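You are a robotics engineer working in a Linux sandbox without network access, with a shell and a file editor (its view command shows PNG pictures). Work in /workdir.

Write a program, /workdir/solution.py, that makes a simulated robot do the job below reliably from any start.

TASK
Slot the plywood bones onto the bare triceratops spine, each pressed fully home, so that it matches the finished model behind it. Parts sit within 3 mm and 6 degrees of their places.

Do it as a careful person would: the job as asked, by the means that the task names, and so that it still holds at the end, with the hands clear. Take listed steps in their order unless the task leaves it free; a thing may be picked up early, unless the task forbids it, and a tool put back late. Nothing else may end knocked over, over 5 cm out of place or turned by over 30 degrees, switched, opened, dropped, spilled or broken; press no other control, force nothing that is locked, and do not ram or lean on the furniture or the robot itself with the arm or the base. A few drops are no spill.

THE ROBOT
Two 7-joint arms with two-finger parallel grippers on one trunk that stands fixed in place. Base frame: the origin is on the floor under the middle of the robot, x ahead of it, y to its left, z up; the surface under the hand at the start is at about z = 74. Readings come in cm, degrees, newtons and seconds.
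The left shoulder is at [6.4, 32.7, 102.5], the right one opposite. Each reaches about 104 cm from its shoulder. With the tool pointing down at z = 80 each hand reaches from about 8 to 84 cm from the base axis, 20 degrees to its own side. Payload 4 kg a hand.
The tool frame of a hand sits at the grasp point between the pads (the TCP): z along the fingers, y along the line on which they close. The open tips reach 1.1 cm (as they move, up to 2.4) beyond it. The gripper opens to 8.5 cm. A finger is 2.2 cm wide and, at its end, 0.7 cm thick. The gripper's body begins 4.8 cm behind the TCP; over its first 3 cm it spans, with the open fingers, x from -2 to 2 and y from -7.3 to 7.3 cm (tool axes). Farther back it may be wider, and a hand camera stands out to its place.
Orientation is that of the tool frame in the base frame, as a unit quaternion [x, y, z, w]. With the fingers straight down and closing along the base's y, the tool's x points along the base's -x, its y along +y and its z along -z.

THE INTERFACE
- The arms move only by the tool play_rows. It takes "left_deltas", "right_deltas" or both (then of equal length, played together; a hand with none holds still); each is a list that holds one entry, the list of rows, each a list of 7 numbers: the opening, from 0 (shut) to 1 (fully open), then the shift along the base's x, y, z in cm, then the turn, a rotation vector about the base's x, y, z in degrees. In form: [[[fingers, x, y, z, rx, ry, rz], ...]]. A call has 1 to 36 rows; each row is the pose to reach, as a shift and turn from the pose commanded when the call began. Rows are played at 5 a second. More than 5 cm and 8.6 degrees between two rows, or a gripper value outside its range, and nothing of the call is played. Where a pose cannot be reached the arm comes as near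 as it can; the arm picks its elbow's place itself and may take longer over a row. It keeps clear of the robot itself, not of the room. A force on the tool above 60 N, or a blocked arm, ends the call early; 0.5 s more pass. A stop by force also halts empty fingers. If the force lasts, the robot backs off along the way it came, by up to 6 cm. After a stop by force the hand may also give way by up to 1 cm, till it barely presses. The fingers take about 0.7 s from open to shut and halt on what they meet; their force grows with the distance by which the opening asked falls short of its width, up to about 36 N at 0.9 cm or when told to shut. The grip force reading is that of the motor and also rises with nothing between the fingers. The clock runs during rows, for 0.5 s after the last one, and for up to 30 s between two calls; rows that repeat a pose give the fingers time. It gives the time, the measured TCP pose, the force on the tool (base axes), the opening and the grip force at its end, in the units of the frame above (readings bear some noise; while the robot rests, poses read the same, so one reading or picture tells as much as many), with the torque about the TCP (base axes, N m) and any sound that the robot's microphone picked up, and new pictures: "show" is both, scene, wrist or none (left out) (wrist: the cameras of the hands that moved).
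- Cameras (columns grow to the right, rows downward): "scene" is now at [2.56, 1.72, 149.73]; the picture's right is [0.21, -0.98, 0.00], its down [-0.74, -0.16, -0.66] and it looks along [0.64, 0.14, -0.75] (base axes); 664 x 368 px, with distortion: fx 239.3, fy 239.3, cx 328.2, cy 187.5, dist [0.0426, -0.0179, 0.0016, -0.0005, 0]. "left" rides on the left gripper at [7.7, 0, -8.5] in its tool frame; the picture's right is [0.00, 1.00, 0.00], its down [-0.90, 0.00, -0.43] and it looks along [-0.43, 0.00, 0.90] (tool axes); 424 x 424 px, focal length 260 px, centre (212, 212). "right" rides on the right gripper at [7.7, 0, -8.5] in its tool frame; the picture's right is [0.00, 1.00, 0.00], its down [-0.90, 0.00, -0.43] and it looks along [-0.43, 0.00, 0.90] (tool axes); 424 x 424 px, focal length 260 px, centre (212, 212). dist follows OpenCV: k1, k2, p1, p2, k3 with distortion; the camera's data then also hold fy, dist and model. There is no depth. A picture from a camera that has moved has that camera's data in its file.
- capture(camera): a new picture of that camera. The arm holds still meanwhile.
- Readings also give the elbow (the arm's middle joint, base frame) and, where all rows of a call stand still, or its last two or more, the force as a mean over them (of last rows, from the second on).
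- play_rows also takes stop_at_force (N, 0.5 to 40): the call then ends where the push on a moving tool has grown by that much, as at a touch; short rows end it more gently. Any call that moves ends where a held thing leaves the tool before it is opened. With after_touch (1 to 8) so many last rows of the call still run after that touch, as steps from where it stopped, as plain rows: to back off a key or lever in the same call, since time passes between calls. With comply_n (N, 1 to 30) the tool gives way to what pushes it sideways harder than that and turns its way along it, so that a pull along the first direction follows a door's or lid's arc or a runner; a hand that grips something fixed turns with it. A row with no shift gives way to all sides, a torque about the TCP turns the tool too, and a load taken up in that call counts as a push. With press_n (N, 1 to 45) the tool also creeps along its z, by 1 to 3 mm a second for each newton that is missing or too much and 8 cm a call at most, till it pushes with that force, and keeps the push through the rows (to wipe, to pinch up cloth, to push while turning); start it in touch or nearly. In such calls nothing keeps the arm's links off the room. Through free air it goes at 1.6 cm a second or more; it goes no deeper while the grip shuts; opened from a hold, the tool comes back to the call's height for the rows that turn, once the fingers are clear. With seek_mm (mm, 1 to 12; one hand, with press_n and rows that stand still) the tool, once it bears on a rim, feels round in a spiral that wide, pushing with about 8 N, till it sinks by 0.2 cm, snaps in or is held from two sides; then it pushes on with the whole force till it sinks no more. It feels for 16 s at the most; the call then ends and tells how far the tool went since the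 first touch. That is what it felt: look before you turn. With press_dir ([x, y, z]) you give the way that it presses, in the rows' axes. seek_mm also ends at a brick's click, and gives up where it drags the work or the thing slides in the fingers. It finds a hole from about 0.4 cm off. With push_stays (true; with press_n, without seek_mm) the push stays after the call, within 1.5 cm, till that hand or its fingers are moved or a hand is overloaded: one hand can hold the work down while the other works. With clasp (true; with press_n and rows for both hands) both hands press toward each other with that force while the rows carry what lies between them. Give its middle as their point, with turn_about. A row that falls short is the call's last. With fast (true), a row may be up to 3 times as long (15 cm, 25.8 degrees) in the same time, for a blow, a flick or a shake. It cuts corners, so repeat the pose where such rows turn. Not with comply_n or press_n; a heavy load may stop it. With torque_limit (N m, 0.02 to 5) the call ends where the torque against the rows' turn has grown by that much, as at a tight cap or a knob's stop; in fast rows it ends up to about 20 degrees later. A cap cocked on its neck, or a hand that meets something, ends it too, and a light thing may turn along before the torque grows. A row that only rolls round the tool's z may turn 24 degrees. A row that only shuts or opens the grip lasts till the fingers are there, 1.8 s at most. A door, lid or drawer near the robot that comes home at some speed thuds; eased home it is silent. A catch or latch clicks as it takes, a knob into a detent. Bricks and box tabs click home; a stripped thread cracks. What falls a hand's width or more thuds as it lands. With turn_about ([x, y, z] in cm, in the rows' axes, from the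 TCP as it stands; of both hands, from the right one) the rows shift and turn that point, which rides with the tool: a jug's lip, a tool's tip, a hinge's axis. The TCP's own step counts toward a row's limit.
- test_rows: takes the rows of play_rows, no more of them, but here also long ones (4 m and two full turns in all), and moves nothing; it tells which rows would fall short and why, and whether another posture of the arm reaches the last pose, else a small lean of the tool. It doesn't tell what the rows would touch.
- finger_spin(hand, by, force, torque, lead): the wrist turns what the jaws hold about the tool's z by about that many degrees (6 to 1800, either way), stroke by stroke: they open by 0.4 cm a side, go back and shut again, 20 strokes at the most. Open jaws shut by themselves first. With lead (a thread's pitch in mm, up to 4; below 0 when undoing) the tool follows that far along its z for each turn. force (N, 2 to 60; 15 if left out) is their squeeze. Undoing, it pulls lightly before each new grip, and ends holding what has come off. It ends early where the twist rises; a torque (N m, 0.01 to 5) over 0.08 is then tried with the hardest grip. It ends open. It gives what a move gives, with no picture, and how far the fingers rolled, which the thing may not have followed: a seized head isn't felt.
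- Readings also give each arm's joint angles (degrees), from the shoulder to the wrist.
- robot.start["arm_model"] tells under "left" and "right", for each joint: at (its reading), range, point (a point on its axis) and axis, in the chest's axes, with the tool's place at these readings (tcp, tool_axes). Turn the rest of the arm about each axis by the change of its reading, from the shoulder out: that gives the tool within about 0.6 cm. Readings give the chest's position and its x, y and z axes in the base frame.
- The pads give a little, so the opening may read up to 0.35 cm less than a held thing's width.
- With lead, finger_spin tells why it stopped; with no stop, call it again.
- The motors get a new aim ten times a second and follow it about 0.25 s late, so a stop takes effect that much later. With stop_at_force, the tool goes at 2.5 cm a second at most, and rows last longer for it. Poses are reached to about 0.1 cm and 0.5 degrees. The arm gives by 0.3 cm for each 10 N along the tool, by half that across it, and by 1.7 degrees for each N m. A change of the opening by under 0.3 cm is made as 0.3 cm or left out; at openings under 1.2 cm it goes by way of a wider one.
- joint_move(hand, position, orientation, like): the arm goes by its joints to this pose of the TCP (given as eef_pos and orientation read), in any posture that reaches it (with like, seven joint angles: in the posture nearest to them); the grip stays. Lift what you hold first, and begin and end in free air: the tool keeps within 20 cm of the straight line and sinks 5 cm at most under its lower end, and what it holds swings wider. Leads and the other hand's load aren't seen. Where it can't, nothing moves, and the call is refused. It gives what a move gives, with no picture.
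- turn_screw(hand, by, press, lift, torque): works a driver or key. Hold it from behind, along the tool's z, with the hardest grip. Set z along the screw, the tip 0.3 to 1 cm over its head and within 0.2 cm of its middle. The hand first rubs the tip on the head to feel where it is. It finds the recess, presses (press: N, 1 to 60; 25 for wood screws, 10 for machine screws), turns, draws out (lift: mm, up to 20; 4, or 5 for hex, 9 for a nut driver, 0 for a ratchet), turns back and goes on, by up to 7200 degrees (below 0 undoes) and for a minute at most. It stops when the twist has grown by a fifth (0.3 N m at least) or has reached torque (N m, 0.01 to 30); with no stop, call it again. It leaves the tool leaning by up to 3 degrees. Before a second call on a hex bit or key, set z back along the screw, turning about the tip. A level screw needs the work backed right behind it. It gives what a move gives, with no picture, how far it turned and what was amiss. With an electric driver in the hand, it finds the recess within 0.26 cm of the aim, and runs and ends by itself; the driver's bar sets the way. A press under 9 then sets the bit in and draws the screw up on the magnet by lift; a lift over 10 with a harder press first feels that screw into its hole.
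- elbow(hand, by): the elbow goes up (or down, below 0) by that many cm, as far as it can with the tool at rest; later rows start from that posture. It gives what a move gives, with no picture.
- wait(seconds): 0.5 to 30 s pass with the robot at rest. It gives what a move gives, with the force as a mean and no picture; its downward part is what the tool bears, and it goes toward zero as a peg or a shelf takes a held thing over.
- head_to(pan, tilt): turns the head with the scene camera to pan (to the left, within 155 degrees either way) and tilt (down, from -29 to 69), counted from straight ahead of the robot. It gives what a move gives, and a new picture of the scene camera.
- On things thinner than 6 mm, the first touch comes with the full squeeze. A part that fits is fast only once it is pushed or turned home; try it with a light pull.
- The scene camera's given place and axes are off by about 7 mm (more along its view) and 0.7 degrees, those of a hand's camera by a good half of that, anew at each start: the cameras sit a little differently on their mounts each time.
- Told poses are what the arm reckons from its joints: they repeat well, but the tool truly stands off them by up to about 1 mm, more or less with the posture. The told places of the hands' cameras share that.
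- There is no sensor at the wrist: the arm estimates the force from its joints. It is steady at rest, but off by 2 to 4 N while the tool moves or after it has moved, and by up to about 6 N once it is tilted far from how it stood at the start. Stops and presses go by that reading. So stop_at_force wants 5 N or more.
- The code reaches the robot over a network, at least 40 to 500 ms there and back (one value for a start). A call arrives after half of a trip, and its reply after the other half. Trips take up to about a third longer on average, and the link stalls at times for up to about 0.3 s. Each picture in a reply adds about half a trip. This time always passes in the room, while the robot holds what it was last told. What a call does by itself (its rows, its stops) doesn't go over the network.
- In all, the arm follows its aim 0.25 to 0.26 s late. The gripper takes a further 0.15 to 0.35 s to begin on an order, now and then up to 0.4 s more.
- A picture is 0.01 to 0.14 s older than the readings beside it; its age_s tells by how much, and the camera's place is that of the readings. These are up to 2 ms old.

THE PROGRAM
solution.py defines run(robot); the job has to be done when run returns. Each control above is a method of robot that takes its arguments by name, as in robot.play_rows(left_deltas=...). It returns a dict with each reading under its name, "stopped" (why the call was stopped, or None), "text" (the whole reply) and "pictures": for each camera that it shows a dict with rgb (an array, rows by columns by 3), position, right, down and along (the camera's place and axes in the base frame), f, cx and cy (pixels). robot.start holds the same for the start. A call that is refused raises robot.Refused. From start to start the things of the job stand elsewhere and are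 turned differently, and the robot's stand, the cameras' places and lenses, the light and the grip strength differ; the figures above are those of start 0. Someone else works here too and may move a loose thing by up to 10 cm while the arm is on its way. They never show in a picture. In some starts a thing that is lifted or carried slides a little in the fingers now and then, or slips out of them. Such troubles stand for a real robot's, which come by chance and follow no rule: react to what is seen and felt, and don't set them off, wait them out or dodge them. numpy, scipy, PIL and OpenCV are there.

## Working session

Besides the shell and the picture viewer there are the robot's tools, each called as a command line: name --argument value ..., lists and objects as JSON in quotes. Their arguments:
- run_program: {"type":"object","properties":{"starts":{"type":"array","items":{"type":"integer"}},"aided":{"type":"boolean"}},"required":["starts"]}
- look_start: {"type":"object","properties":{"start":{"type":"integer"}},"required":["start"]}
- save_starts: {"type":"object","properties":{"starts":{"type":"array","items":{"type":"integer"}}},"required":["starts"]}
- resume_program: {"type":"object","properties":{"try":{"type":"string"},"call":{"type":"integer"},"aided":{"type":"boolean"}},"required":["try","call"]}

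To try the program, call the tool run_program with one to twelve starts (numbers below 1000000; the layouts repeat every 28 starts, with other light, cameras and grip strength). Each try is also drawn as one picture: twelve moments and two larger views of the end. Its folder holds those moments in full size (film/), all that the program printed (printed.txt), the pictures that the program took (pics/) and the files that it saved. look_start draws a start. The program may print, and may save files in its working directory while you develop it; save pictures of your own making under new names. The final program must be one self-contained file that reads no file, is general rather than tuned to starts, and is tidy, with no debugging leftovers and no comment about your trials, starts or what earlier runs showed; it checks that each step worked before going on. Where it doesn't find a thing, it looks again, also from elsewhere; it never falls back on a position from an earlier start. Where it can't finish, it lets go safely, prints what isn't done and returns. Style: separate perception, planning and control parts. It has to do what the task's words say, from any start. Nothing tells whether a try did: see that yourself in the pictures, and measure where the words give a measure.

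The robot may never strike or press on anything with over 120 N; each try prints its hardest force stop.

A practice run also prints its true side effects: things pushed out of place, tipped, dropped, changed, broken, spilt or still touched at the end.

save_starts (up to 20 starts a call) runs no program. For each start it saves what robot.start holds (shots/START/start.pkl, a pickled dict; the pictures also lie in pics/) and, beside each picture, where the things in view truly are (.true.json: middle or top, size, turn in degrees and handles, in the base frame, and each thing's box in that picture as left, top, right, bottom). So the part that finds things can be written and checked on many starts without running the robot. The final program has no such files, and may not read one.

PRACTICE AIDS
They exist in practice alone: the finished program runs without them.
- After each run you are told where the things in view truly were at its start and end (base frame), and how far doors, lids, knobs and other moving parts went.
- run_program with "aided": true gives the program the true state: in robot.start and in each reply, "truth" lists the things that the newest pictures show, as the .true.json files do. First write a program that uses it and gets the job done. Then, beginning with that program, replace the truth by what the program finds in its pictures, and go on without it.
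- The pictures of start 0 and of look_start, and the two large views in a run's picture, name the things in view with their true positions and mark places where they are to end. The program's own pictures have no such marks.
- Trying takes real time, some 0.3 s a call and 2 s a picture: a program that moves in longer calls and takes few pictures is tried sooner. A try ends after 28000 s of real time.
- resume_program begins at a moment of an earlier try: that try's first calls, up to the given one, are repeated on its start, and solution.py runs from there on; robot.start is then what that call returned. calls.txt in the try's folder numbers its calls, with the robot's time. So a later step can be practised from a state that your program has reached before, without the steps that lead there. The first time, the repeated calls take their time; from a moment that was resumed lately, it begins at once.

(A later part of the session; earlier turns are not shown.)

View /workdir/v/m0.png

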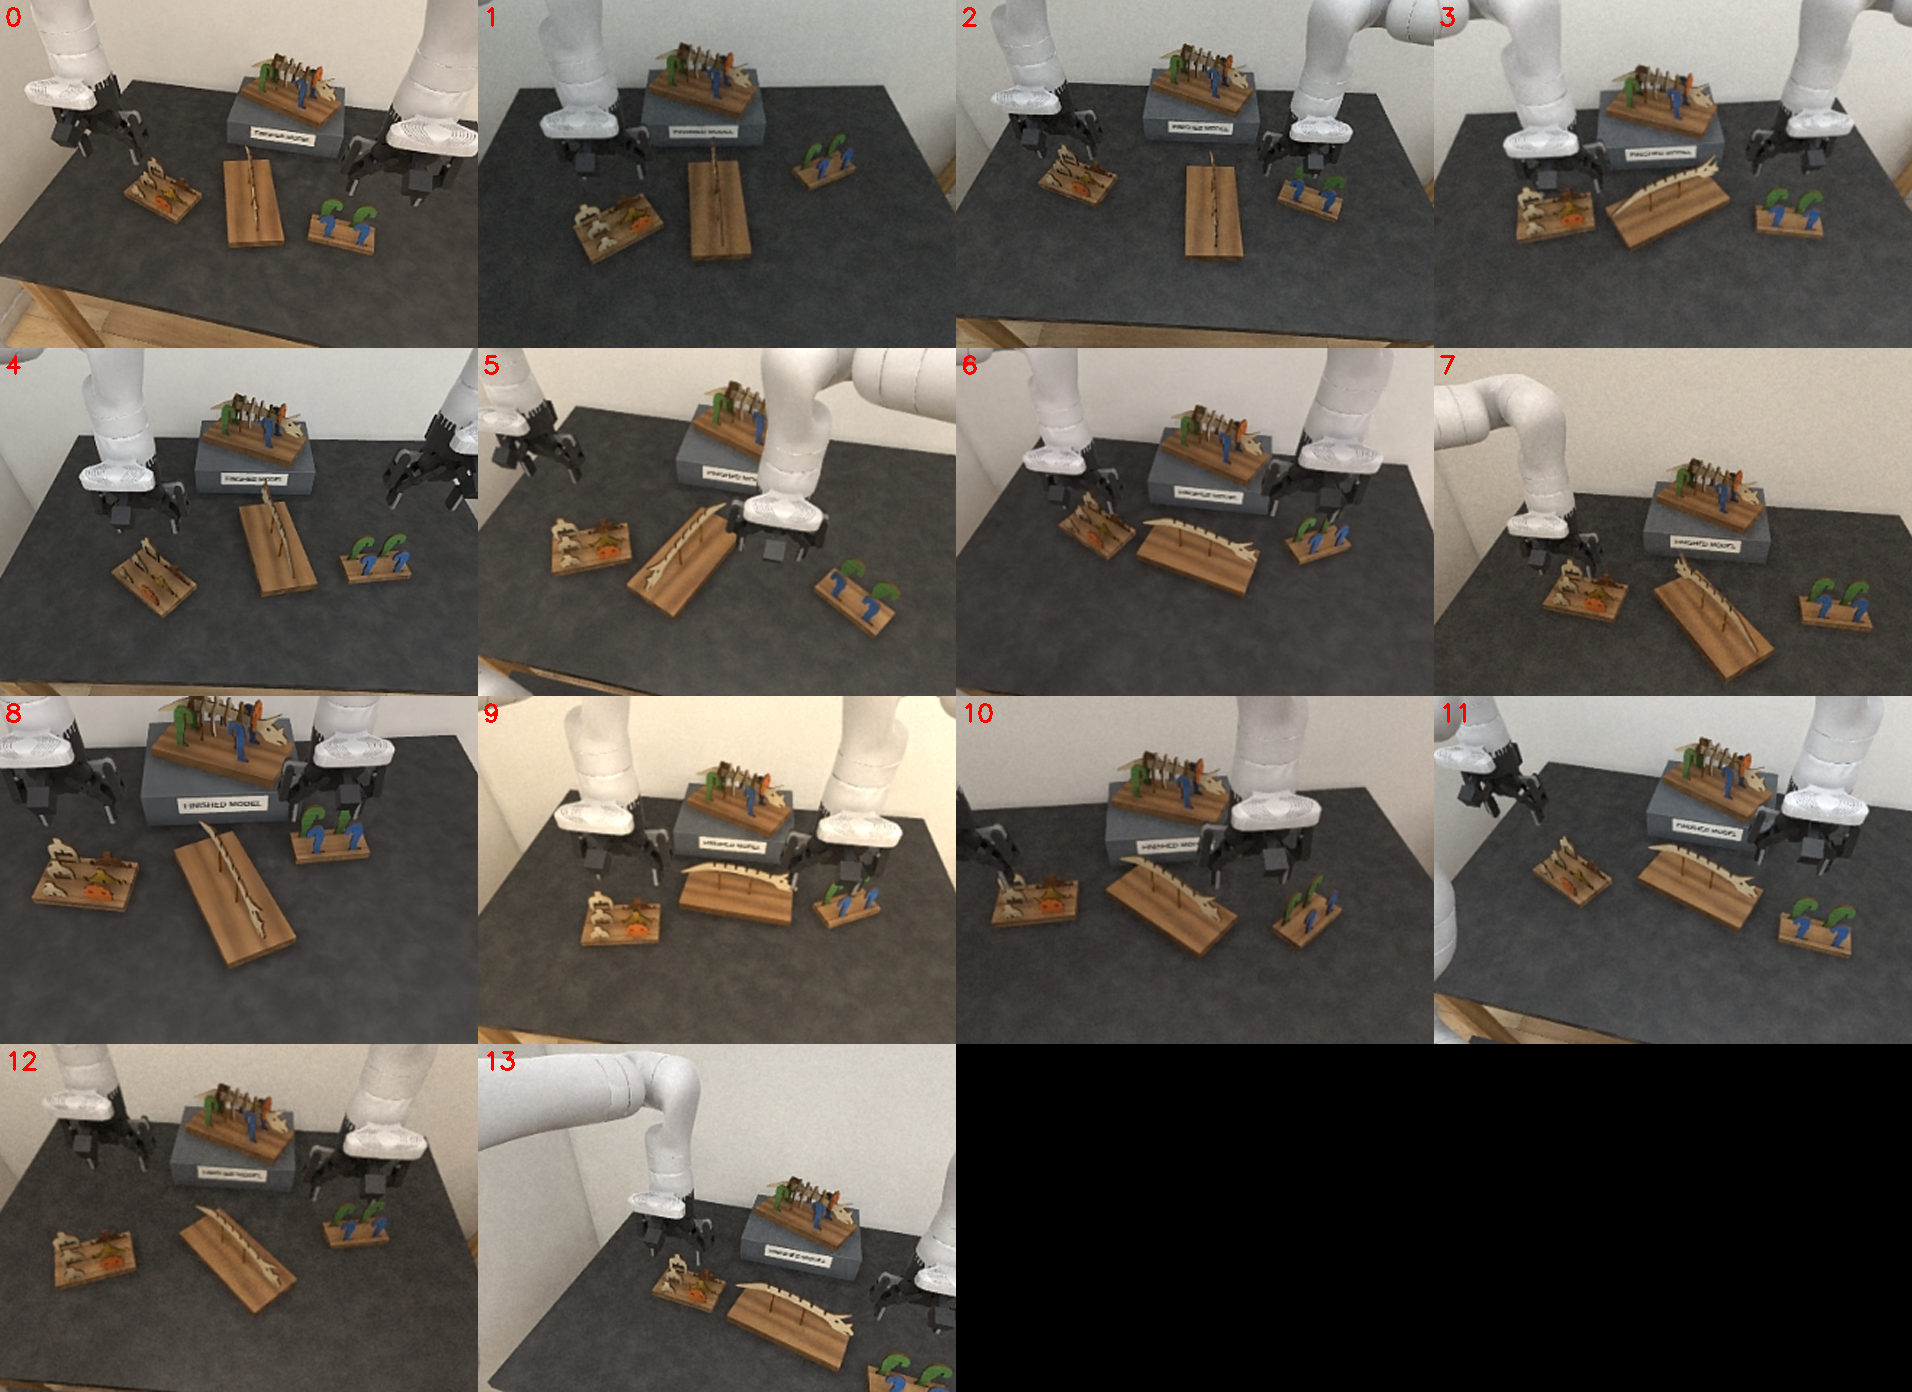

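View /workdir/v/m1.png

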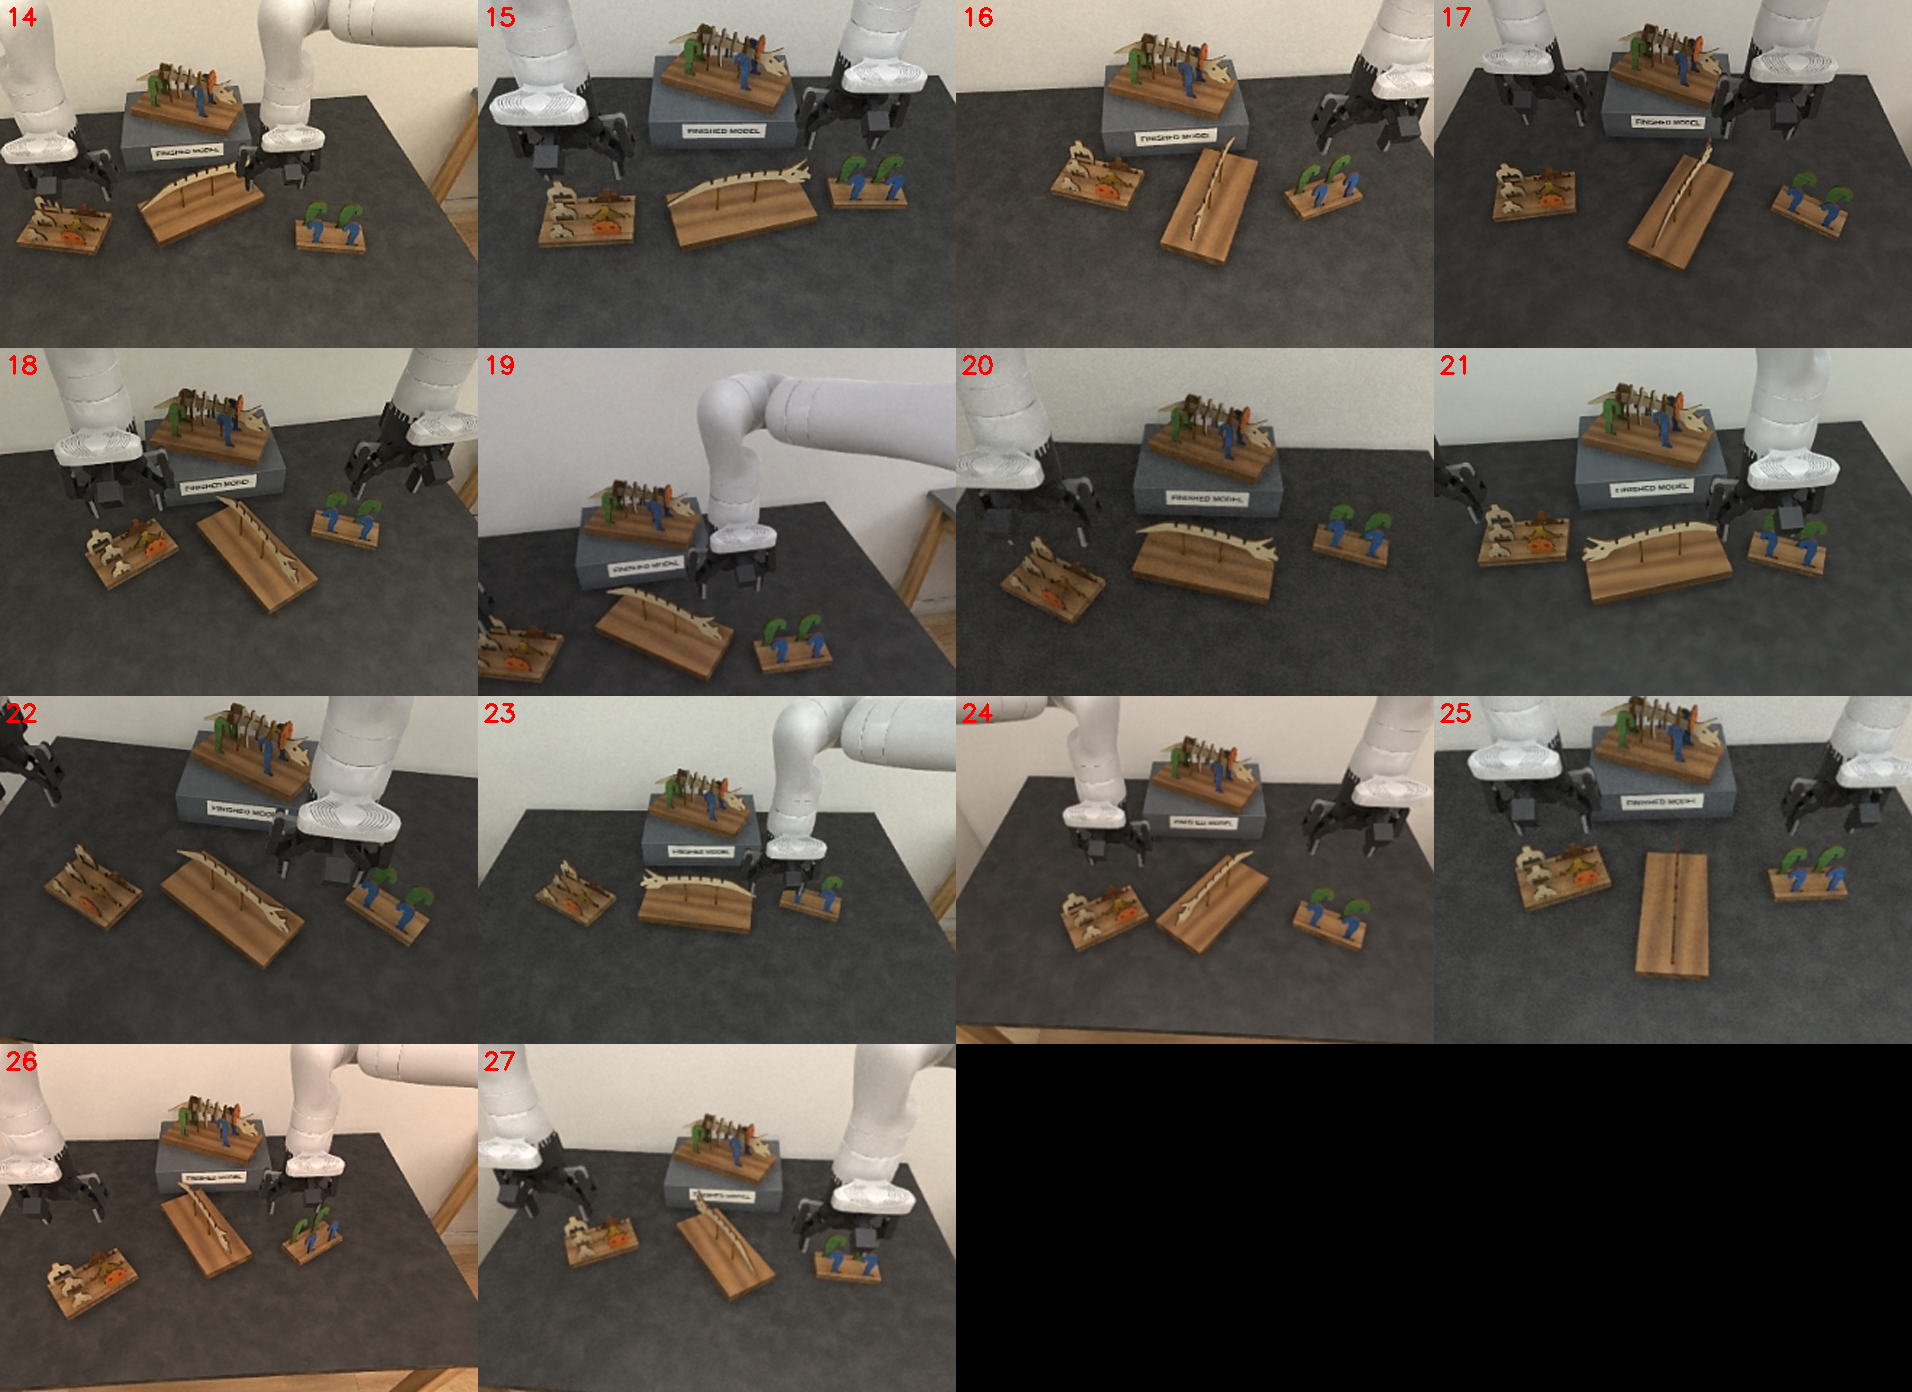

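```bash
cd /workdir; cat > dev/base.py <<'E'
import pickle, numpy as np, cv2
from scipy.spatial.transform import Rotation as Rot
CAM_P=np.array([7.7,0,-8.5]); a_=np.radians(25.6)
CAM_R=np.array([[0,1,0],[-np.cos(a_),0,-np.sin(a_)],[-np.sin(a_),0,np.cos(a_)]]).T
def view_pose(target,az,el,dist,flip=False):
    """camera looks at target along heading az, pitched down by el."""
    az,el=np.radians([az,el])
    al=np.array([np.cos(az)*np.cos(el),np.sin(az)*np.cos(el),-np.sin(el)])
    r=np.array([np.sin(az),-np.cos(az),0.])
    if flip: r=-r
    d=np.cross(al,r)
    Rc=np.array([r,d,al]).T
    R=Rc@CAM_R.T
    return np.array(target)-al*dist-R@CAM_P,R
class Rig:
    def __init__(s,robot):
        s.r=robot; s.last=robot.start; s.shots=[]
    def pose(s,h):
        return np.array(s.last[h+'_eef_pos']),Rot.from_quat(s.last[h+'_orientation']).as_matrix()
    def jm(s,h,p,R,**k):
        try:
            s.last=s.r.joint_move(hand=h,position=[float(x) for x in p],orientation=[float(x) for x in Rot.from_matrix(R).as_quat()],**k)
            return True
        except s.r.Refused as e:
            print('refused',e); return False
    def line(s,h,p,R,g=1.0,step=3.,astep=7.,**k):
        p0,R0=s.pose(h)
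        rv=Rot.from_matrix(R@R0.T).as_rotvec(degrees=True)
        n=int(max(np.ceil(np.linalg.norm(p-p0)/step),np.ceil(np.linalg.norm(rv)/astep),1))
        rows=[[g,*((p-p0)*i/n).tolist(),*(rv*i/n).tolist()] for i in range(1,n+1)]
        s.last=s.r.play_rows(**{h+'_deltas':[rows]},**k)
        if s.last['stopped']: print('stopped',s.last['stopped'])
    def shot(s,h,tag):
        o=s.r.capture(camera=h)
        p,R=s.pose(h)
        s.shots.append(dict(tag=tag,hand=h,p=p,R=R,pic=o['pictures'][h],truth=o.get('truth'),keys=list(o.keys())))
        pickle.dump(s.shots,open('shots.pkl','wb'))
        return o
E
cat > dev/ex1.py <<'E'
def run(robot):
    g=Rig(robot)
    T={}
    for t in robot.start['truth']: T[t['name']]=t
    print(robot.start['truth'])
    sp=np.array(T['dinosaur spine']['centre'])
    h='right'
    def go(h,tgt,az,el,d,tag,flip=False):
        p,R=view_pose(tgt,az,el,d,flip)
        p0,R0=g.pose(h)
        if g.jm(h,p,R):
            print(tag,np.round(p,1),g.last[h+'_eef_pos'],g.last[h+'_joint angles'],g.last['t'])
            g.shot(h,tag)
    p,R=g.pose('left'); g.line('left',np.array([40,45,110.]),R)
    fm=np.array([97,2,93.])
    go(h,fm,0,30,30,'fm0')
    print(g.last['text'])
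    go(h,fm,-20,15,22,'fm1')
    go(h,fm,15,25,22,'fm2')
    go(h,fm,45,25,22,'fm3')
    go(h,fm,20,50,24,'fm4')
    go(h,sp+[0,0,3],0,45,28,'sp0')
    go(h,sp+[0,0,3],0,30,22,'sp1')
    print(g.shots[-1]['truth'],g.shots[-1]['keys'])
E
cat dev/base.py dev/ex1.py > solution.py
```

```text
(no output)
```

run_program --starts '[9]' --aided true

```text
start 9: the program ran to its end; ended at 32 s after 14 calls; force stops 0; side effects: none; picture: runs/004_start9/film.png
truly, at the start (base frame, cm): dinosaur spine middle [70.9, 2.1, 80.8], turned -94.0 degrees; middle rib middle [56.2, 35.5, 78.1], turned -169.0 degrees; long rib middle [60.4, 37.0, 78.9], turned -169.0 degrees; short rib middle [51.9, 34.7, 77.4], turned -169.0 degrees; brown hip bone middle [62.1, 27.7, 77.3], turned -169.0 degrees; green hind leg middle [71.3, -23.2, 79.6], turned -62.0 degrees; green hind leg middle [75.1, -30.3, 79.6], turned -62.0 degrees; yellow shoulder bone middle [57.8, 26.9, 77.3], turned -169.0 degrees; blue foreleg middle [66.9, -25.6, 79.3], turned -62.0 degrees; blue foreleg middle [70.7, -32.6, 79.3], turned -62.0 degrees; orange frill middle [53.6, 25.6, 77.7], turned -169.0 degrees; bone holder middle [57.1, 30.8, 74.9], turned -79.0 degrees
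truly, at the end (base frame, cm): dinosaur spine middle [70.9, 2.1, 80.8], turned -94.0 degrees; middle rib middle [56.2, 35.5, 78.1], turned -169.0 degrees; long rib middle [60.4, 37.0, 78.9], turned -169.0 degrees; short rib middle [51.9, 34.7, 77.4], turned -169.0 degrees; brown hip bone middle [62.1, 27.7, 77.3], turned -169.0 degrees; green hind leg middle [71.3, -23.2, 79.6], turned -62.0 degrees; green hind leg middle [75.1, -30.3, 79.6], turned -62.0 degrees; yellow shoulder bone middle [57.8, 26.9, 77.3], turned -169.0 degrees; blue foreleg middle [66.9, -25.6, 79.3], turned -62.0 degrees; blue foreleg middle [70.7, -32.6, 79.3], turned -62.0 degrees; orange frill middle [53.6, 25.6, 77.7], turned -169.0 degrees; bone holder middle [57.1, 30.8, 74.9], turned -79.0 degrees; leg holder middle [71.0, -27.9, 74.9], turned -62.0 degrees; finished model middle [100.4, 4.8, 90.6], turned -116.0 degrees
53.8, 25.8]
right_elbow: [31.69, -9.69, 126.2]
chest position: [-0.0, 0.0, 102.47]
chest axes: [[1.0, 0.0, 0.0], [0.0, 1.0, 0.0], [0.0, 0.0, 1.0]]
head pan, tilt: [7.9, 47.2]
refused it found no way there; nothing moved
fm2 [86.  -0.9 94.7] [86.06, -0.96, 94.64] [31.0, 64.9, 9.8, 81.6, -14.3, -55.6, -0.9] 14.6
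fm3 [89.  -6.  94.7] [88.94, -6.0, 94.63] [17.0, 72.0, 26.8, 66.9, 35.1, -69.5, -44.9] 18.6
fm4 [ 86.8  -1.7 100.9] [86.82, -1.71, 100.89] [26.1, 48.9, 8.8, 73.0, 18.4, -7.8, -24.2] 23.1
sp0 [56.6  2.1 93.5] [56.59, 2.09, 93.5] [79.2, 46.8, 30.3, 115.0, -68.3, -41.3, 11.6] 29.0
sp1 [59.7  2.1 86.5] [59.72, 2.11, 86.51] [77.9, 69.6, 29.9, 108.6, -65.5, -58.3, -7.3] 31.5
[{'name': 'dinosaur spine', 'centre': [70.9, 2.1, 80.8], 'size': [31.1, 14.0, 13.6], 'yaw': -94.0, 'tilt': 0, 'foot_top_z': [74.0, 87.6]}, {'name': 'middle rib', 'centre': [56.2, 35.5, 78.1], 'size': [0.6, 5.3, 6.9], 'yaw': -169.0, 'tilt': 0, 'foot_top_z': [74.7, 81.6]}, {'name': 'long rib', 'centre': [60.4, 37.0, 78.9], 'size': [0.6, 5.9, 8.5], 'yaw': -169.0, 'tilt': 0, 'foot_top_z': [74.7, 83.2]}, {'name': 'short rib', 'centre': [51.9, 34.7, 77.4], 'size': [0.6, 4.5, 5.5], 'yaw': -169.0, 'tilt': 0, 'foot_top_z': [74.7, 80.2]}, {'name': 'brown hip bone', 'centre': [62.1, 27.7, 77.3], 'size': [0.6, 9.0, 5.3], 'yaw': -169.0, 'tilt': 0, 'foot_top_z': [74.7, 80.0]}, {'name': 'green hind leg', 'centre': [71.3, -23.2, 79.6], 'size': [4.8, 0.6, 9.8], 'yaw': -62.0, 'tilt': 0, 'foot_top_z': [74.7, 84.5]}, {'name': 'yellow shoulder bone', 'centre': [57.8, 26.9, 77.3], 'size': [0.6, 9.0, 5.3], 'yaw': -169.0, 'tilt': 0, 'foot_top_z': [74.7, 80.0]}, {'name': 'blue foreleg', 'centre': [66.9, -25.6, 79.3], 'size': [4.6, 0.6, 9.2], 'yaw': -62.0, 'tilt': 0, 'foot_top_z': [74.7, 83.9]}, {'name': 'blue foreleg', 'centre': [70.7, -32.6, 79.3], 'size': [4.6, 0.6, 9.2], 'yaw': -62.0, 'tilt': 0, 'foot_top_z': [74.7, 83.9]}, {'name': 'orange frill', 'centre': [53.6, 25.6, 77.7], 'size': [0.6, 6.0, 6.1], 'yaw': -169.0, 'tilt': 0, 'foot_top_z': [74.7, 80.8]}, {'name': 'bone holder', 'centre': [57.1, 30.8, 74.9], 'size': [19.0, 11.6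, 1.8], 'yaw': -79.0, 'tilt': 0, 'foot_top_z': [74.0, 75.8]}, {'name': 'leg holder', 'centre': [71.0, -27.9, 74.9], 'size': [16.0, 7.8, 1.8], 'yaw': -62.0, 'tilt': 0, 'foot_top_z': [74.0, 75.8]}, {'name': 'finished model', 'centre': [100.4, 4.8, 90.6], 'size': [31.1, 14.0, 15.2], 'yaw': -116.0, 'tilt': 0, 'foot_top_z': [83.0, 98.2]}] ['stopped', 'text', 'taken', 'truth', 'pictures']
```

```bash
cd /workdir; ls -R runs/004_start9 | head -50; cat runs/004_start9/printed.txt | head -30; cat runs/004_start9/calls.txt; cat > dev/show.py <<'E'
import sys,pickle,cv2,numpy as np
S=pickle.load(open(sys.argv[1]+'/shots.pkl','rb'))
tags=sys.argv[4:] 
sc=float(sys.argv[2]); nc=int(sys.argv[3])
ims=[]
for s in S:
    if tags and s['tag'] not in tags: continue
    im=cv2.resize(s['pic']['rgb'][:,:,::-1],None,fx=sc,fy=sc,interpolation=cv2.INTER_CUBIC)
    cv2.putText(im,s['tag'],(5,25),0,0.8,(0,0,255),2); ims.append(im)
while len(ims)%nc: ims.append(np.zeros_like(ims[0]))
cv2.imwrite('v/show.png',np.vstack([np.hstack(ims[i:i+nc]) for i in range(0,len(ims),nc)]))
E
python3 dev/show.py runs/004_start9 1.5 3
```

```text
runs/004_start9:
calls.txt
film
film.png
pics
printed.txt
shots.pkl
solution.py

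runs/004_start9/film:
00_0s.png
01_0s.png
02_11s.png
03_11s.png
04_11s.png
05_19s.png
06_19s.png
07_29s.png
08_29s.png
09_29s.png
10_32s.png
11_32s.png

runs/004_start9/pics:
000_left.json
000_left.png
000_right.json
000_right.png
000_scene.json
000_scene.png
004_right.json
004_right.png
007_right.json
007_right.png
010_right.json
010_right.png
012_right.json
012_right.png
015_right.json
015_right.png
017_right.json
017_right.png
[{'name': 'dinosaur spine', 'centre': [70.9, 2.1, 80.8], 'size': [31.1, 14.0, 13.6], 'yaw': -94.0, 'tilt': 0, 'foot_top_z': [74.0, 87.6]}, {'name': 'middle rib', 'centre': [56.2, 35.5, 78.1], 'size': [0.6, 5.3, 6.9], 'yaw': -169.0, 'tilt': 0, 'foot_top_z': [74.7, 81.6]}, {'name': 'long rib', 'centre': [60.4, 37.0, 78.9], 'size': [0.6, 5.9, 8.5], 'yaw': -169.0, 'tilt': 0, 'foot_top_z': [74.7, 83.2]}, {'name': 'short rib', 'centre': [51.9, 34.7, 77.4], 'size': [0.6, 4.5, 5.5], 'yaw': -169.0, 'tilt': 0, 'foot_top_z': [74.7, 80.2]}, {'name': 'brown hip bone', 'centre': [62.1, 27.7, 77.3], 'size': [0.6, 9.0, 5.3], 'yaw': -169.0, 'tilt': 0, 'foot_top_z': [74.7, 80.0]}, {'name': 'green hind leg', 'centre': [71.3, -23.2, 79.6], 'size': [4.8, 0.6, 9.8], 'yaw': -62.0, 'tilt': 0, 'foot_top_z': [74.7, 84.5]}, {'name': 'green hind leg', 'centre': [75.1, -30.3, 79.6], 'size': [4.8, 0.6, 9.8], 'yaw': -62.0, 'tilt': 0, 'foot_top_z': [74.7, 84.5]}, {'name': 'yellow shoulder bone', 'centre': [57.8, 26.9, 77.3], 'size': [0.6, 9.0, 5.3], 'yaw': -169.0, 'tilt': 0, 'foot_top_z': [74.7, 80.0]}, {'name': 'blue foreleg', 'centre': [66.9, -25.6, 79.3], 'size': [4.6, 0.6, 9.2], 'yaw': -62.0, 'tilt': 0, 'foot_top_z': [74.7, 83.9]}, {'name': 'blue foreleg', 'centre': [70.7, -32.6, 79.3], 'size': [4.6, 0.6, 9.2], 'yaw': -62.0, 'tilt': 0, 'foot_top_z': [74.7, 83.9]}, {'name':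 'orange frill', 'centre': [53.6, 25.6, 77.7], 'size': [0.6, 6.0, 6.1], 'yaw': -169.0, 'tilt': 0, 'foot_top_z': [74.7, 80.8]}, {'name': 'bone holder', 'centre': [57.1, 30.8, 74.9], 'size': [19.0, 11.6, 1.8], 'yaw': -79.0, 'tilt': 0, 'foot_top_z': [74.0, 75.8]}]
fm0 [78.9  2.  99.7] [78.96, 2.01, 99.66] [43.1, 55.5, 6.2, 85.2, -50.7, -53.8, 25.8] 11.0
t: 11.0
left_eef_pos: [39.93, 45.01, 110.04]
left_orientation: [-0.001, 1.0, 0.0, 0.001]
left_contact_force: [0.5, -1.3, -0.7]
left_ft_torque: [0.26, 0.21, 0.26]
left_finger_gap: 8.5
left_grasp_force: 0.2
left_joint angles: [-76.1, 22.2, -80.7, 88.1, 21.9, 88.2, 175.4]
left_elbow: [8.6, 48.11, 141.7]
right_eef_pos: [78.96, 2.01, 99.66]
right_orientation: [0.733, 0.001, 0.68, -0.001]
right_contact_force: [3.8, 3.8, -4.9]
right_ft_torque: [-0.06, -0.77, -0.84]
right_finger_gap: 8.5
right_grasp_force: 0.1
right_joint angles: [43.1, 55.5, 6.2, 85.2, -50.7, -53.8, 25.8]
right_elbow: [31.69, -9.69, 126.2]
chest position: [-0.0, 0.0, 102.47]
chest axes: [[1.0, 0.0, 0.0], [0.0, 1.0, 0.0], [0.0, 0.0, 1.0]]
head pan, tilt: [7.9, 47.2]
refused it found no way there; nothing moved
fm2 [86.  -0.9 94.7] [86.06, -0.96, 94.64] [31.0, 64.9, 9.8, 81.6, -14.3, -55.6, -0.9] 14.6
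fm3 [89.  -6.  94.7] [88.94, -6.0, 94.63] [17.0, 72.0, 26.8, 66.9, 35.1, -69.5, -44.9] 18.6
fm4 [ 86.8  -1.7 100.9] [86.82, -1.71, 100.89] [26.1, 48.9, 8.8, 73.0, 18.4, -7.8, -24.2] 23.1
sp0 [56.6  2.1 93.5] [56.59, 2.09, 93.5] [79.2, 46.8, 30.3, 115.0, -68.3, -41.3, 11.6] 29.0
sp1 [59.7  2.1 86.5] [59.72, 2.11, 86.51] [77.9, 69.6, 29.9, 108.6, -65.5, -58.3, -7.3] 31.5
[{'name': 'dinosaur spine', 'centre': [70.9, 2.1, 80.8], 'size': [31.1, 14.0, 13.6], 'yaw': -94.0, 'tilt': 0, 'foot_top_z': [74.0, 87.6]}, {'name': 'middle rib', 'centre': [56.2, 35.5, 78.1], 'size': [0.6, 5.3, 6.9], 'yaw': -169.0, 'tilt': 0, 'foot_top_z': [74.7, 81.6]}, {'name': 'long rib', 'centre': [60.4, 37.0, 78.9], 'size': [0.6, 5.9, 8.5], 'yaw': -169.0, 'tilt': 0, 'foot_top_z': [74.7, 83.2]}, {'name': 'short rib', 'centre': [51.9, 34.7, 77.4], 'size': [0.6, 4.5, 5.5], 'yaw': -169.0, 'tilt': 0, 'foot_top_z': [74.7, 80.2]}, {'name': 'brown hip bone', 'centre': [62.1, 27.7, 77.3], 'size': [0.6, 9.0, 5.3], 'yaw': -169.0, 'tilt': 0, 'foot_top_z': [74.7, 80.0]}, {'name': 'green hind leg', 'centre': [71.3, -23.2, 79.6], 'size': [4.8, 0.6, 9.8], 'yaw': -62.0, 'tilt': 0, 'foot_top_z': [74.7, 84.5]}, {'name': 'yellow shoulder bone', 'centre': [57.8, 26.9, 77.3], 'size': [0.6, 9.0, 5.3], 'yaw': -169.0, 'tilt': 0, 'foot_top_z': [74.7, 80.0]}, {'name': 'blue foreleg', 'centre': [66.9, -25.6, 79.3], 'size': [4.6, 0.6, 9.2], 'yaw': -62.0, 'tilt': 0, 'foot_top_z': [74.7, 83.9]}, {'name': 'blue foreleg', 'centre': [70.7, -32.6, 79.3], 'size': [4.6, 0.6, 9.2], 'yaw': -62.0, 'tilt': 0, 'foot_top_z': [74.7, 83.9]}, {'name': 'orange frill', 'centre': [53.6, 25.6, 77.7], 'size': [0.6, 6.0, 6.1], 'yaw': -169.0, 'tilt': 0, 'foot_top_z': [74.7, 80.8]}, {'name': 'bone holder', 'centre': [57.1, 30.8, 74.9], 'size': [19.0, 11.6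, 1.8], 'yaw': -79.0, 'tilt': 0, 'foot_top_z': [74.0, 75.8]}, {'name': 'leg holder', 'centre': [71.0, -27.9, 74.9], 'size': [16.0, 7.8, 1.8], 'yaw': -62.0, 'tilt': 0, 'foot_top_z': [74.0, 75.8]}, {'name': 'finished model', 'centre': [100.4, 4.8, 90.6], 'size': [31.1, 14.0, 15.2], 'yaw': -116.0, 'tilt': 0, 'foot_top_z': [83.0, 98.2]}] ['stopped', 'text', 'taken', 'truth', 'pictures']
1 3.0 s play_rows
2 11.0 s joint_move
3 11.3 s capture
4 14.6 s joint_move
5 14.9 s capture
6 18.6 s joint_move
7 18.9 s capture
8 23.1 s joint_move
9 23.4 s capture
10 29.0 s joint_move
11 29.3 s capture
12 31.5 s joint_move
13 31.9 s capture
```

View /workdir/v/show.png

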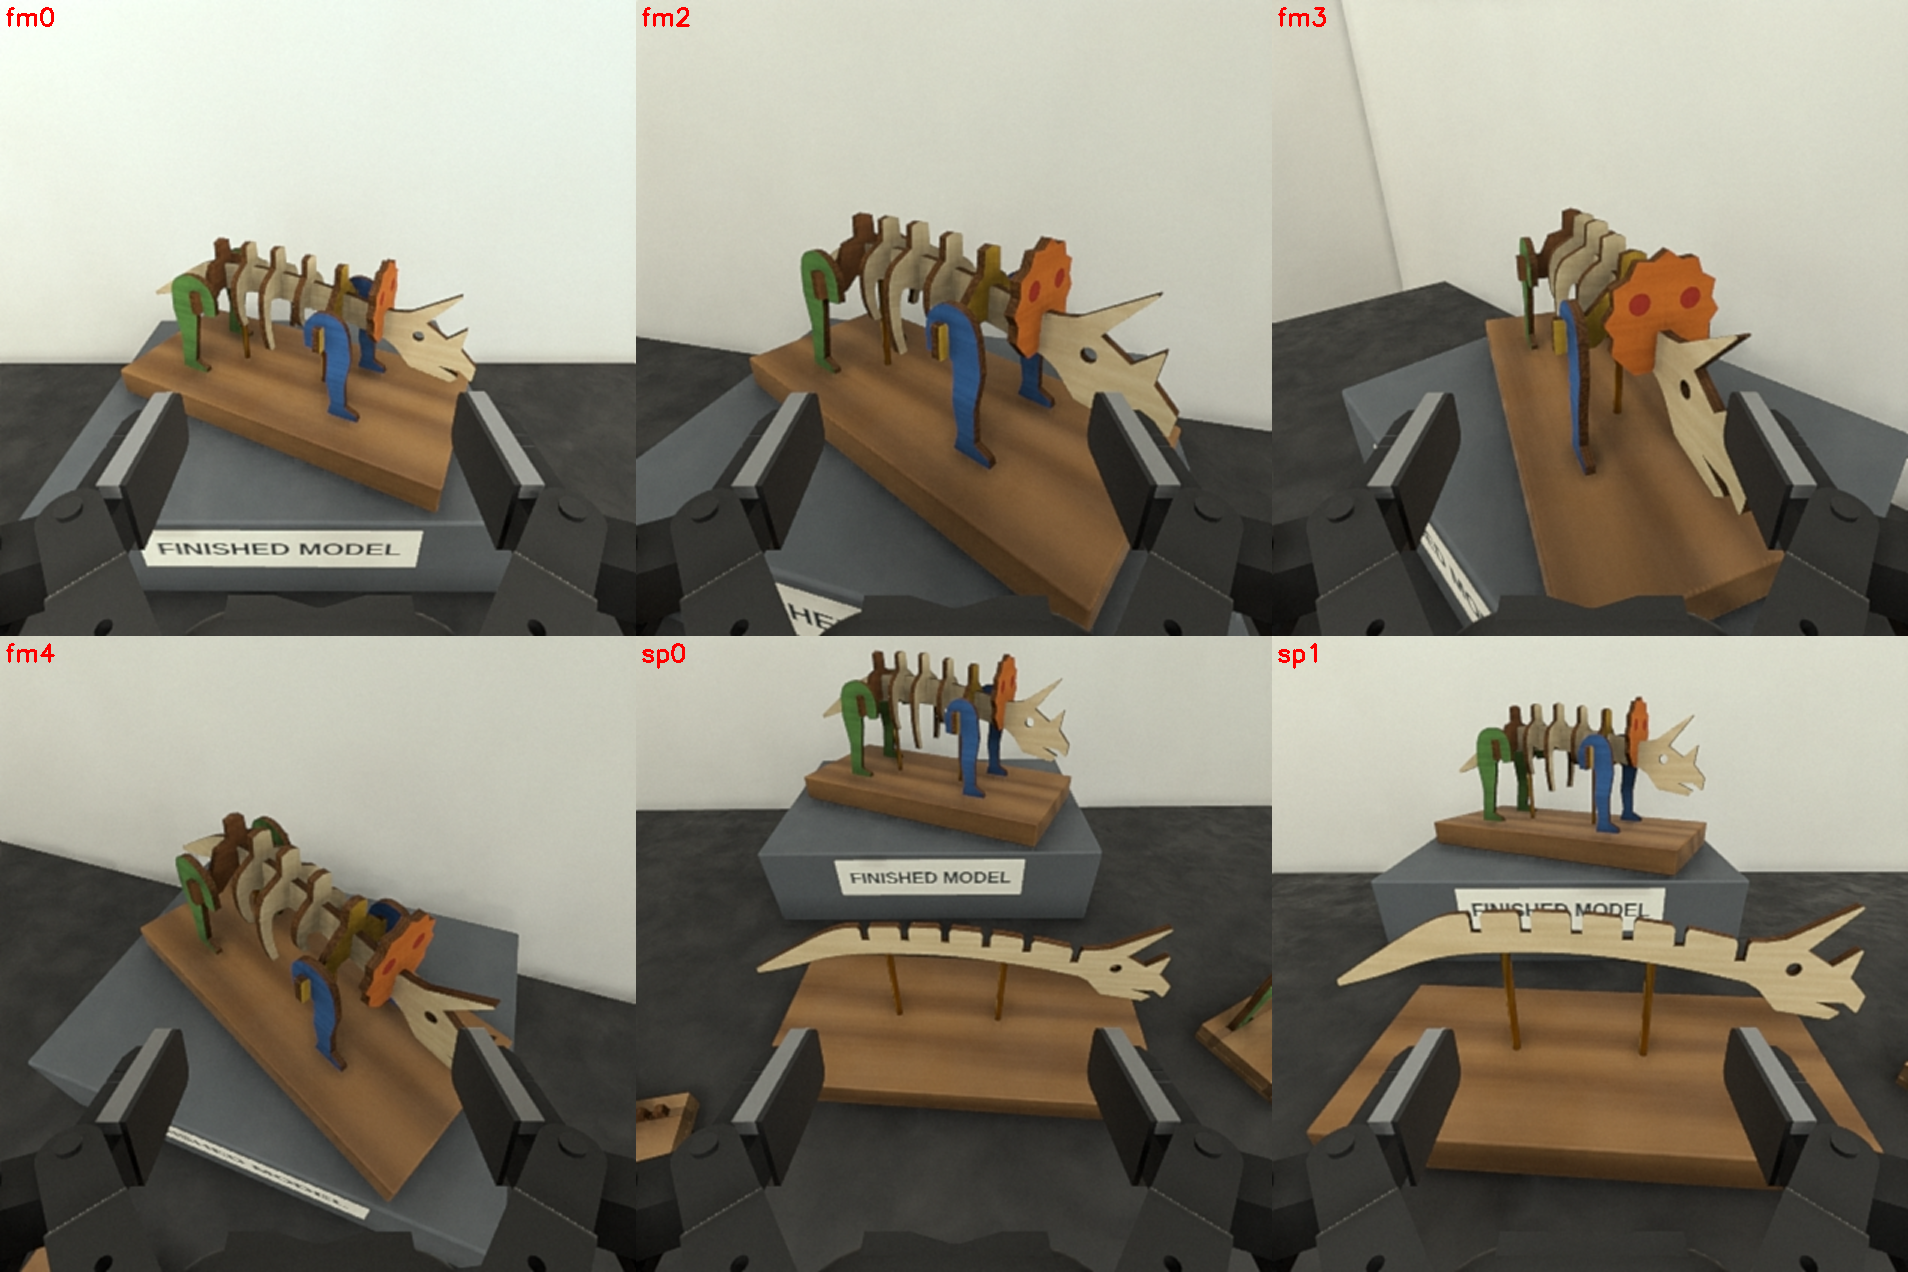

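```bash
cd /workdir; cat > dev/ex2.py <<'E'
def run(robot):
    g=Rig(robot)
    T={}
    for t in robot.start['truth']: T[t['name']]=t
    sp=np.array(T['dinosaur spine']['centre'])
    def go(h,tgt,az,el,d,tag,flip=False):
        p,R=view_pose(tgt,az,el,d,flip)
        if g.jm(h,p,R):
            print(tag,np.round(p,1),g.last[h+'_joint angles'],g.last['t'])
            g.shot(h,tag)
        else: print(tag,'no')
    def up(h,z=108):
        p,R=g.pose(h); g.line(h,np.array([p[0]-3,p[1],z]),R)
    b=np.array([57.1,30.8,78.]); A=11
    h='left'
    k=0
    for az,el,d,fl in [(0,64.4,24,1),(0,45,22,1),(90,64.4,22,1),(180,64.4,24,1),(180,45,22,1),(-90,64.4,22,1),(-35,50,22,1),(0,85,22,1),(35,50,22,1)]:
        go(h,b,A+az,el,d,f'b{k}',fl); k+=1
    up(h)
    for az,el,d,fl in [(0,40,22,0),(-25,35,22,0),(25,35,22,0)]:
        go(h,b,A+az,el,d,f'b{k}',fl); k+=1
    up(h)
    g.jm(h,[40,45,110],Rot.from_quat([0,1,0,0]).as_matrix())
    h='right'
    l=np.array([71.0,-27.9,80]);A=28;k=0
    for az,el,d,fl in [(0,64.4,22,1),(0,45,22,1),(-90,64.4,22,1),(90,64.4,22,1),(0,85,22,1),(-35,50,22,1)]:
        go(h,l,A+az,el,d,f'l{k}',fl); k+=1
    up(h)
    for az,el,d,fl in [(0,32,20,0),(-25,35,20,0),(-50,35,20,0),(0,55,20,0)]:
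        go(h,l,A+az,el,d,f'l{k}',fl); k+=1
    up(h)
    k=0
    for dy,az,el,d,fl in [(0,0,25,24,0),(6,0,25,16,0),(-6,0,25,16,0),(0,0,25,15,0),(0,30,35,22,0),(0,-25,35,22,0),(0,0,60,24,0)]:
        go(h,sp+[0,dy,4],az-4,el,d,f's{k}',fl); k+=1
    up(h)
    for dy,az,el,d,fl in [(0,0,64.4,24,1),(0,0,64.4,16,1),(-4,90,64.4,20,1),(0,0,85,22,1)]:
        go(h,sp+[0,dy,4],az-4,el,d,f's{k}',fl); k+=1
    up(h,112)
    g.jm(h,[40,-35,110],Rot.from_quat([0,1,0,0]).as_matrix())
    h='left'
    fm=np.array([100.4,4.8,93.]);k=0
    for az,el,d in [(-26,30,25),(-26,15,24),(-26,5,22),(-50,20,22),(-10,12,22),(-26,20,17)]:
        go(h,fm,az,el,d,f'f{k}'); k+=1
E
cat dev/base.py dev/ex2.py > solution.py
```

```text
(no output)
```

run_program --starts '[9]' --aided true

```text
start 9: the program ran to its end; ended at 204 s after 77 calls; force stops 0; side effects: none; picture: runs/005_start9/film.png
truly, at the start (base frame, cm): dinosaur spine middle [70.9, 2.1, 80.8], turned -94.0 degrees; middle rib middle [56.2, 35.5, 78.1], turned -169.0 degrees; long rib middle [60.4, 37.0, 78.9], turned -169.0 degrees; short rib middle [51.9, 34.7, 77.4], turned -169.0 degrees; brown hip bone middle [62.1, 27.7, 77.3], turned -169.0 degrees; green hind leg middle [71.3, -23.2, 79.6], turned -62.0 degrees; green hind leg middle [75.1, -30.3, 79.6], turned -62.0 degrees; yellow shoulder bone middle [57.8, 26.9, 77.3], turned -169.0 degrees; blue foreleg middle [66.9, -25.6, 79.3], turned -62.0 degrees; blue foreleg middle [70.7, -32.6, 79.3], turned -62.0 degrees; orange frill middle [53.6, 25.6, 77.7], turned -169.0 degrees; bone holder middle [57.1, 30.8, 74.9], turned -79.0 degrees
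truly, at the end (base frame, cm): dinosaur spine middle [70.8, 2.1, 80.8], turned -94.0 degrees; middle rib middle [56.2, 35.5, 78.1], turned -169.0 degrees; long rib middle [60.4, 37.0, 78.9], turned -169.0 degrees; short rib middle [51.9, 34.7, 77.4], turned -169.0 degrees; brown hip bone middle [62.1, 27.7, 77.3], turned -169.0 degrees; green hind leg middle [89.4, -41.4, 74.3], turned -174.0 degrees; green hind leg middle [73.3, -47.2, 74.3], turned -159.0 degrees; yellow shoulder bone middle [57.8, 26.9, 77.3], turned -169.0 degrees; blue foreleg middle [74.6, -32.6, 79.3], turned -63.0 degrees; blue foreleg middle [77.3, -37.7, 77.1], turned -63.0 degrees; orange frill middle [53.6, 25.6, 77.7], turned -169.0 degrees; finished model middle [100.4, 4.8, 90.6], turned -116.0 degrees
115.5] 5.5
b2 [57.4 29.  89.3] [-3.1, 36.7, -12.2, 84.9, 8.5, 59.3, 67.8] 9.3
b3 [59.7 31.3 91.1] [22.6, 40.6, 37.7, 80.0, -25.6, 67.8, 7.1] 13.9
b4 [62.5 31.8 88.1] [0.9, 58.4, 5.2, 44.9, -7.4, 95.8, -7.8] 16.9
b5 [56.8 32.6 89.3] [27.1, 40.7, 45.7, 88.1, -31.1, 64.8, -75.6] 21.7
b6 [52.9 32.7 88.5] [32.6, 32.3, 53.2, 111.2, -49.6, 47.2, -107.9] 24.9
b7 [59.4 31.2 89.3] [19.2, 60.9, 55.2, 54.3, -42.0, 103.2, -167.6] 29.4
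b8 [53.9 27.5 88.5] [-11.5, 35.2, -39.1, 101.2, 44.8, 53.3, 84.1] 43.5
refused it found no way there; nothing moved
b9 no
refused it found no way there; nothing moved
b10 no
b11 [48.3 24.4 81.6] [53.1, 70.0, -4.0, 124.4, 91.2, 84.7, 165.6] 51.1
l0 [ 69.4 -28.7  91.3] [20.3, 55.5, 46.1, 52.1, -36.9, 84.2, -137.3] 75.8
l1 [ 66.2 -30.5  90.1] [13.5, 37.8, 27.0, 87.5, -38.1, 47.5, -121.9] 79.1
l2 [ 70.2 -26.3  91.3] [-4.6, 56.3, -31.5, 46.4, 26.1, 82.5, 100.0] 91.7
l3 [ 71.8 -29.5  91.3] [11.3, 56.6, 26.8, 42.0, -22.2, 85.0, -55.7] 101.0
refused it found no way there; nothing moved
l4 no
l5 [ 66.5 -27.3  90.5] [43.8, 59.6, 81.1, 82.9, -65.7, 73.4, -150.1] 107.5
l6 [ 62.7 -32.3  82. ] [-30.8, 71.7, -7.0, 122.0, -125.6, 85.7, -164.8] 115.3
l7 [ 61.8 -28.4  82.5] [-39.0, 100.4, -56.2, 134.3, -159.8, 96.9, -107.0] 119.8
l8 [ 62.4 -24.4  82.5] [73.2, 83.5, 51.1, 121.8, -54.1, -37.7, -40.7] 132.3
l9 [ 64.1 -31.6  85.5] [-19.2, 46.3, -1.3, 123.3, 51.1, -53.1, -8.6] 139.2
s0 [57.8  3.  87.3] [70.0, 68.7, 12.7, 104.2, -70.3, -77.0, 3.1] 151.1
s1 [65.   8.5 84. ] [71.2, 77.9, 23.7, 84.3, -76.5, -63.4, 11.6] 153.5
s2 [65.  -3.5 84. ] [64.2, 75.1, 22.3, 104.1, -61.0, -70.9, -8.6] 156.0
s3 [65.9  2.4 83.5] [66.0, 76.3, 20.9, 93.4, -67.1, -67.7, 2.0] 158.1
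s4 [61.1 -2.7 88.4] [35.2, 58.3, 5.0, 128.0, -6.1, -86.6, -4.7] 162.7
s5 [61.4  7.4 88.4] [44.9, 79.8, -43.4, 62.3, -61.8, -109.2, 49.4] 167.1
s6 [61.6  2.8 94.4] [26.6, 46.9, -40.4, 96.9, -78.6, -67.0, 57.0] 170.8
refused it found no way there; nothing moved
s7 no
refused it found no way there; nothing moved
s8 no
refused it found no way there; nothing moved
s9 no
refused it found no way there; nothing moved
s10 no
f0 [88.  10.8 97.2] [153.8, -85.2, 104.6, 85.7, 7.5, -33.2, 71.1] 188.5
refused it found no way there; nothing moved
f1 no
refused it found no way there; nothing moved
f2 no
f3 [93.  13.6 93.7] [161.0, -87.6, 134.1, 45.0, 103.7, -46.7, -43.0] 196.3
f4 [89.1  6.8 92.1] [172.6, -89.4, 130.0, 67.6, 35.7, -66.8, 27.6] 201.1
f5 [94.3  7.8 92. ] [169.3, -85.7, 132.3, 63.3, 39.1, -43.2, 19.9] 203.8
```

```bash
cd /workdir; python3 dev/show.py runs/005_start9 1.1 4 b0 b1 b2 b3 b4 b5 b6 b7 b8 b11 l0 l1 l2 l3 l5 l6; cp v/show.png v/show1.png;  python3 dev/show.py runs/005_start9 1.1 4 l7 l8 l9 s0 s1 s2 s3 s4 s5 s6 f0 f3 f4 f5
```

```text
(no output)
```

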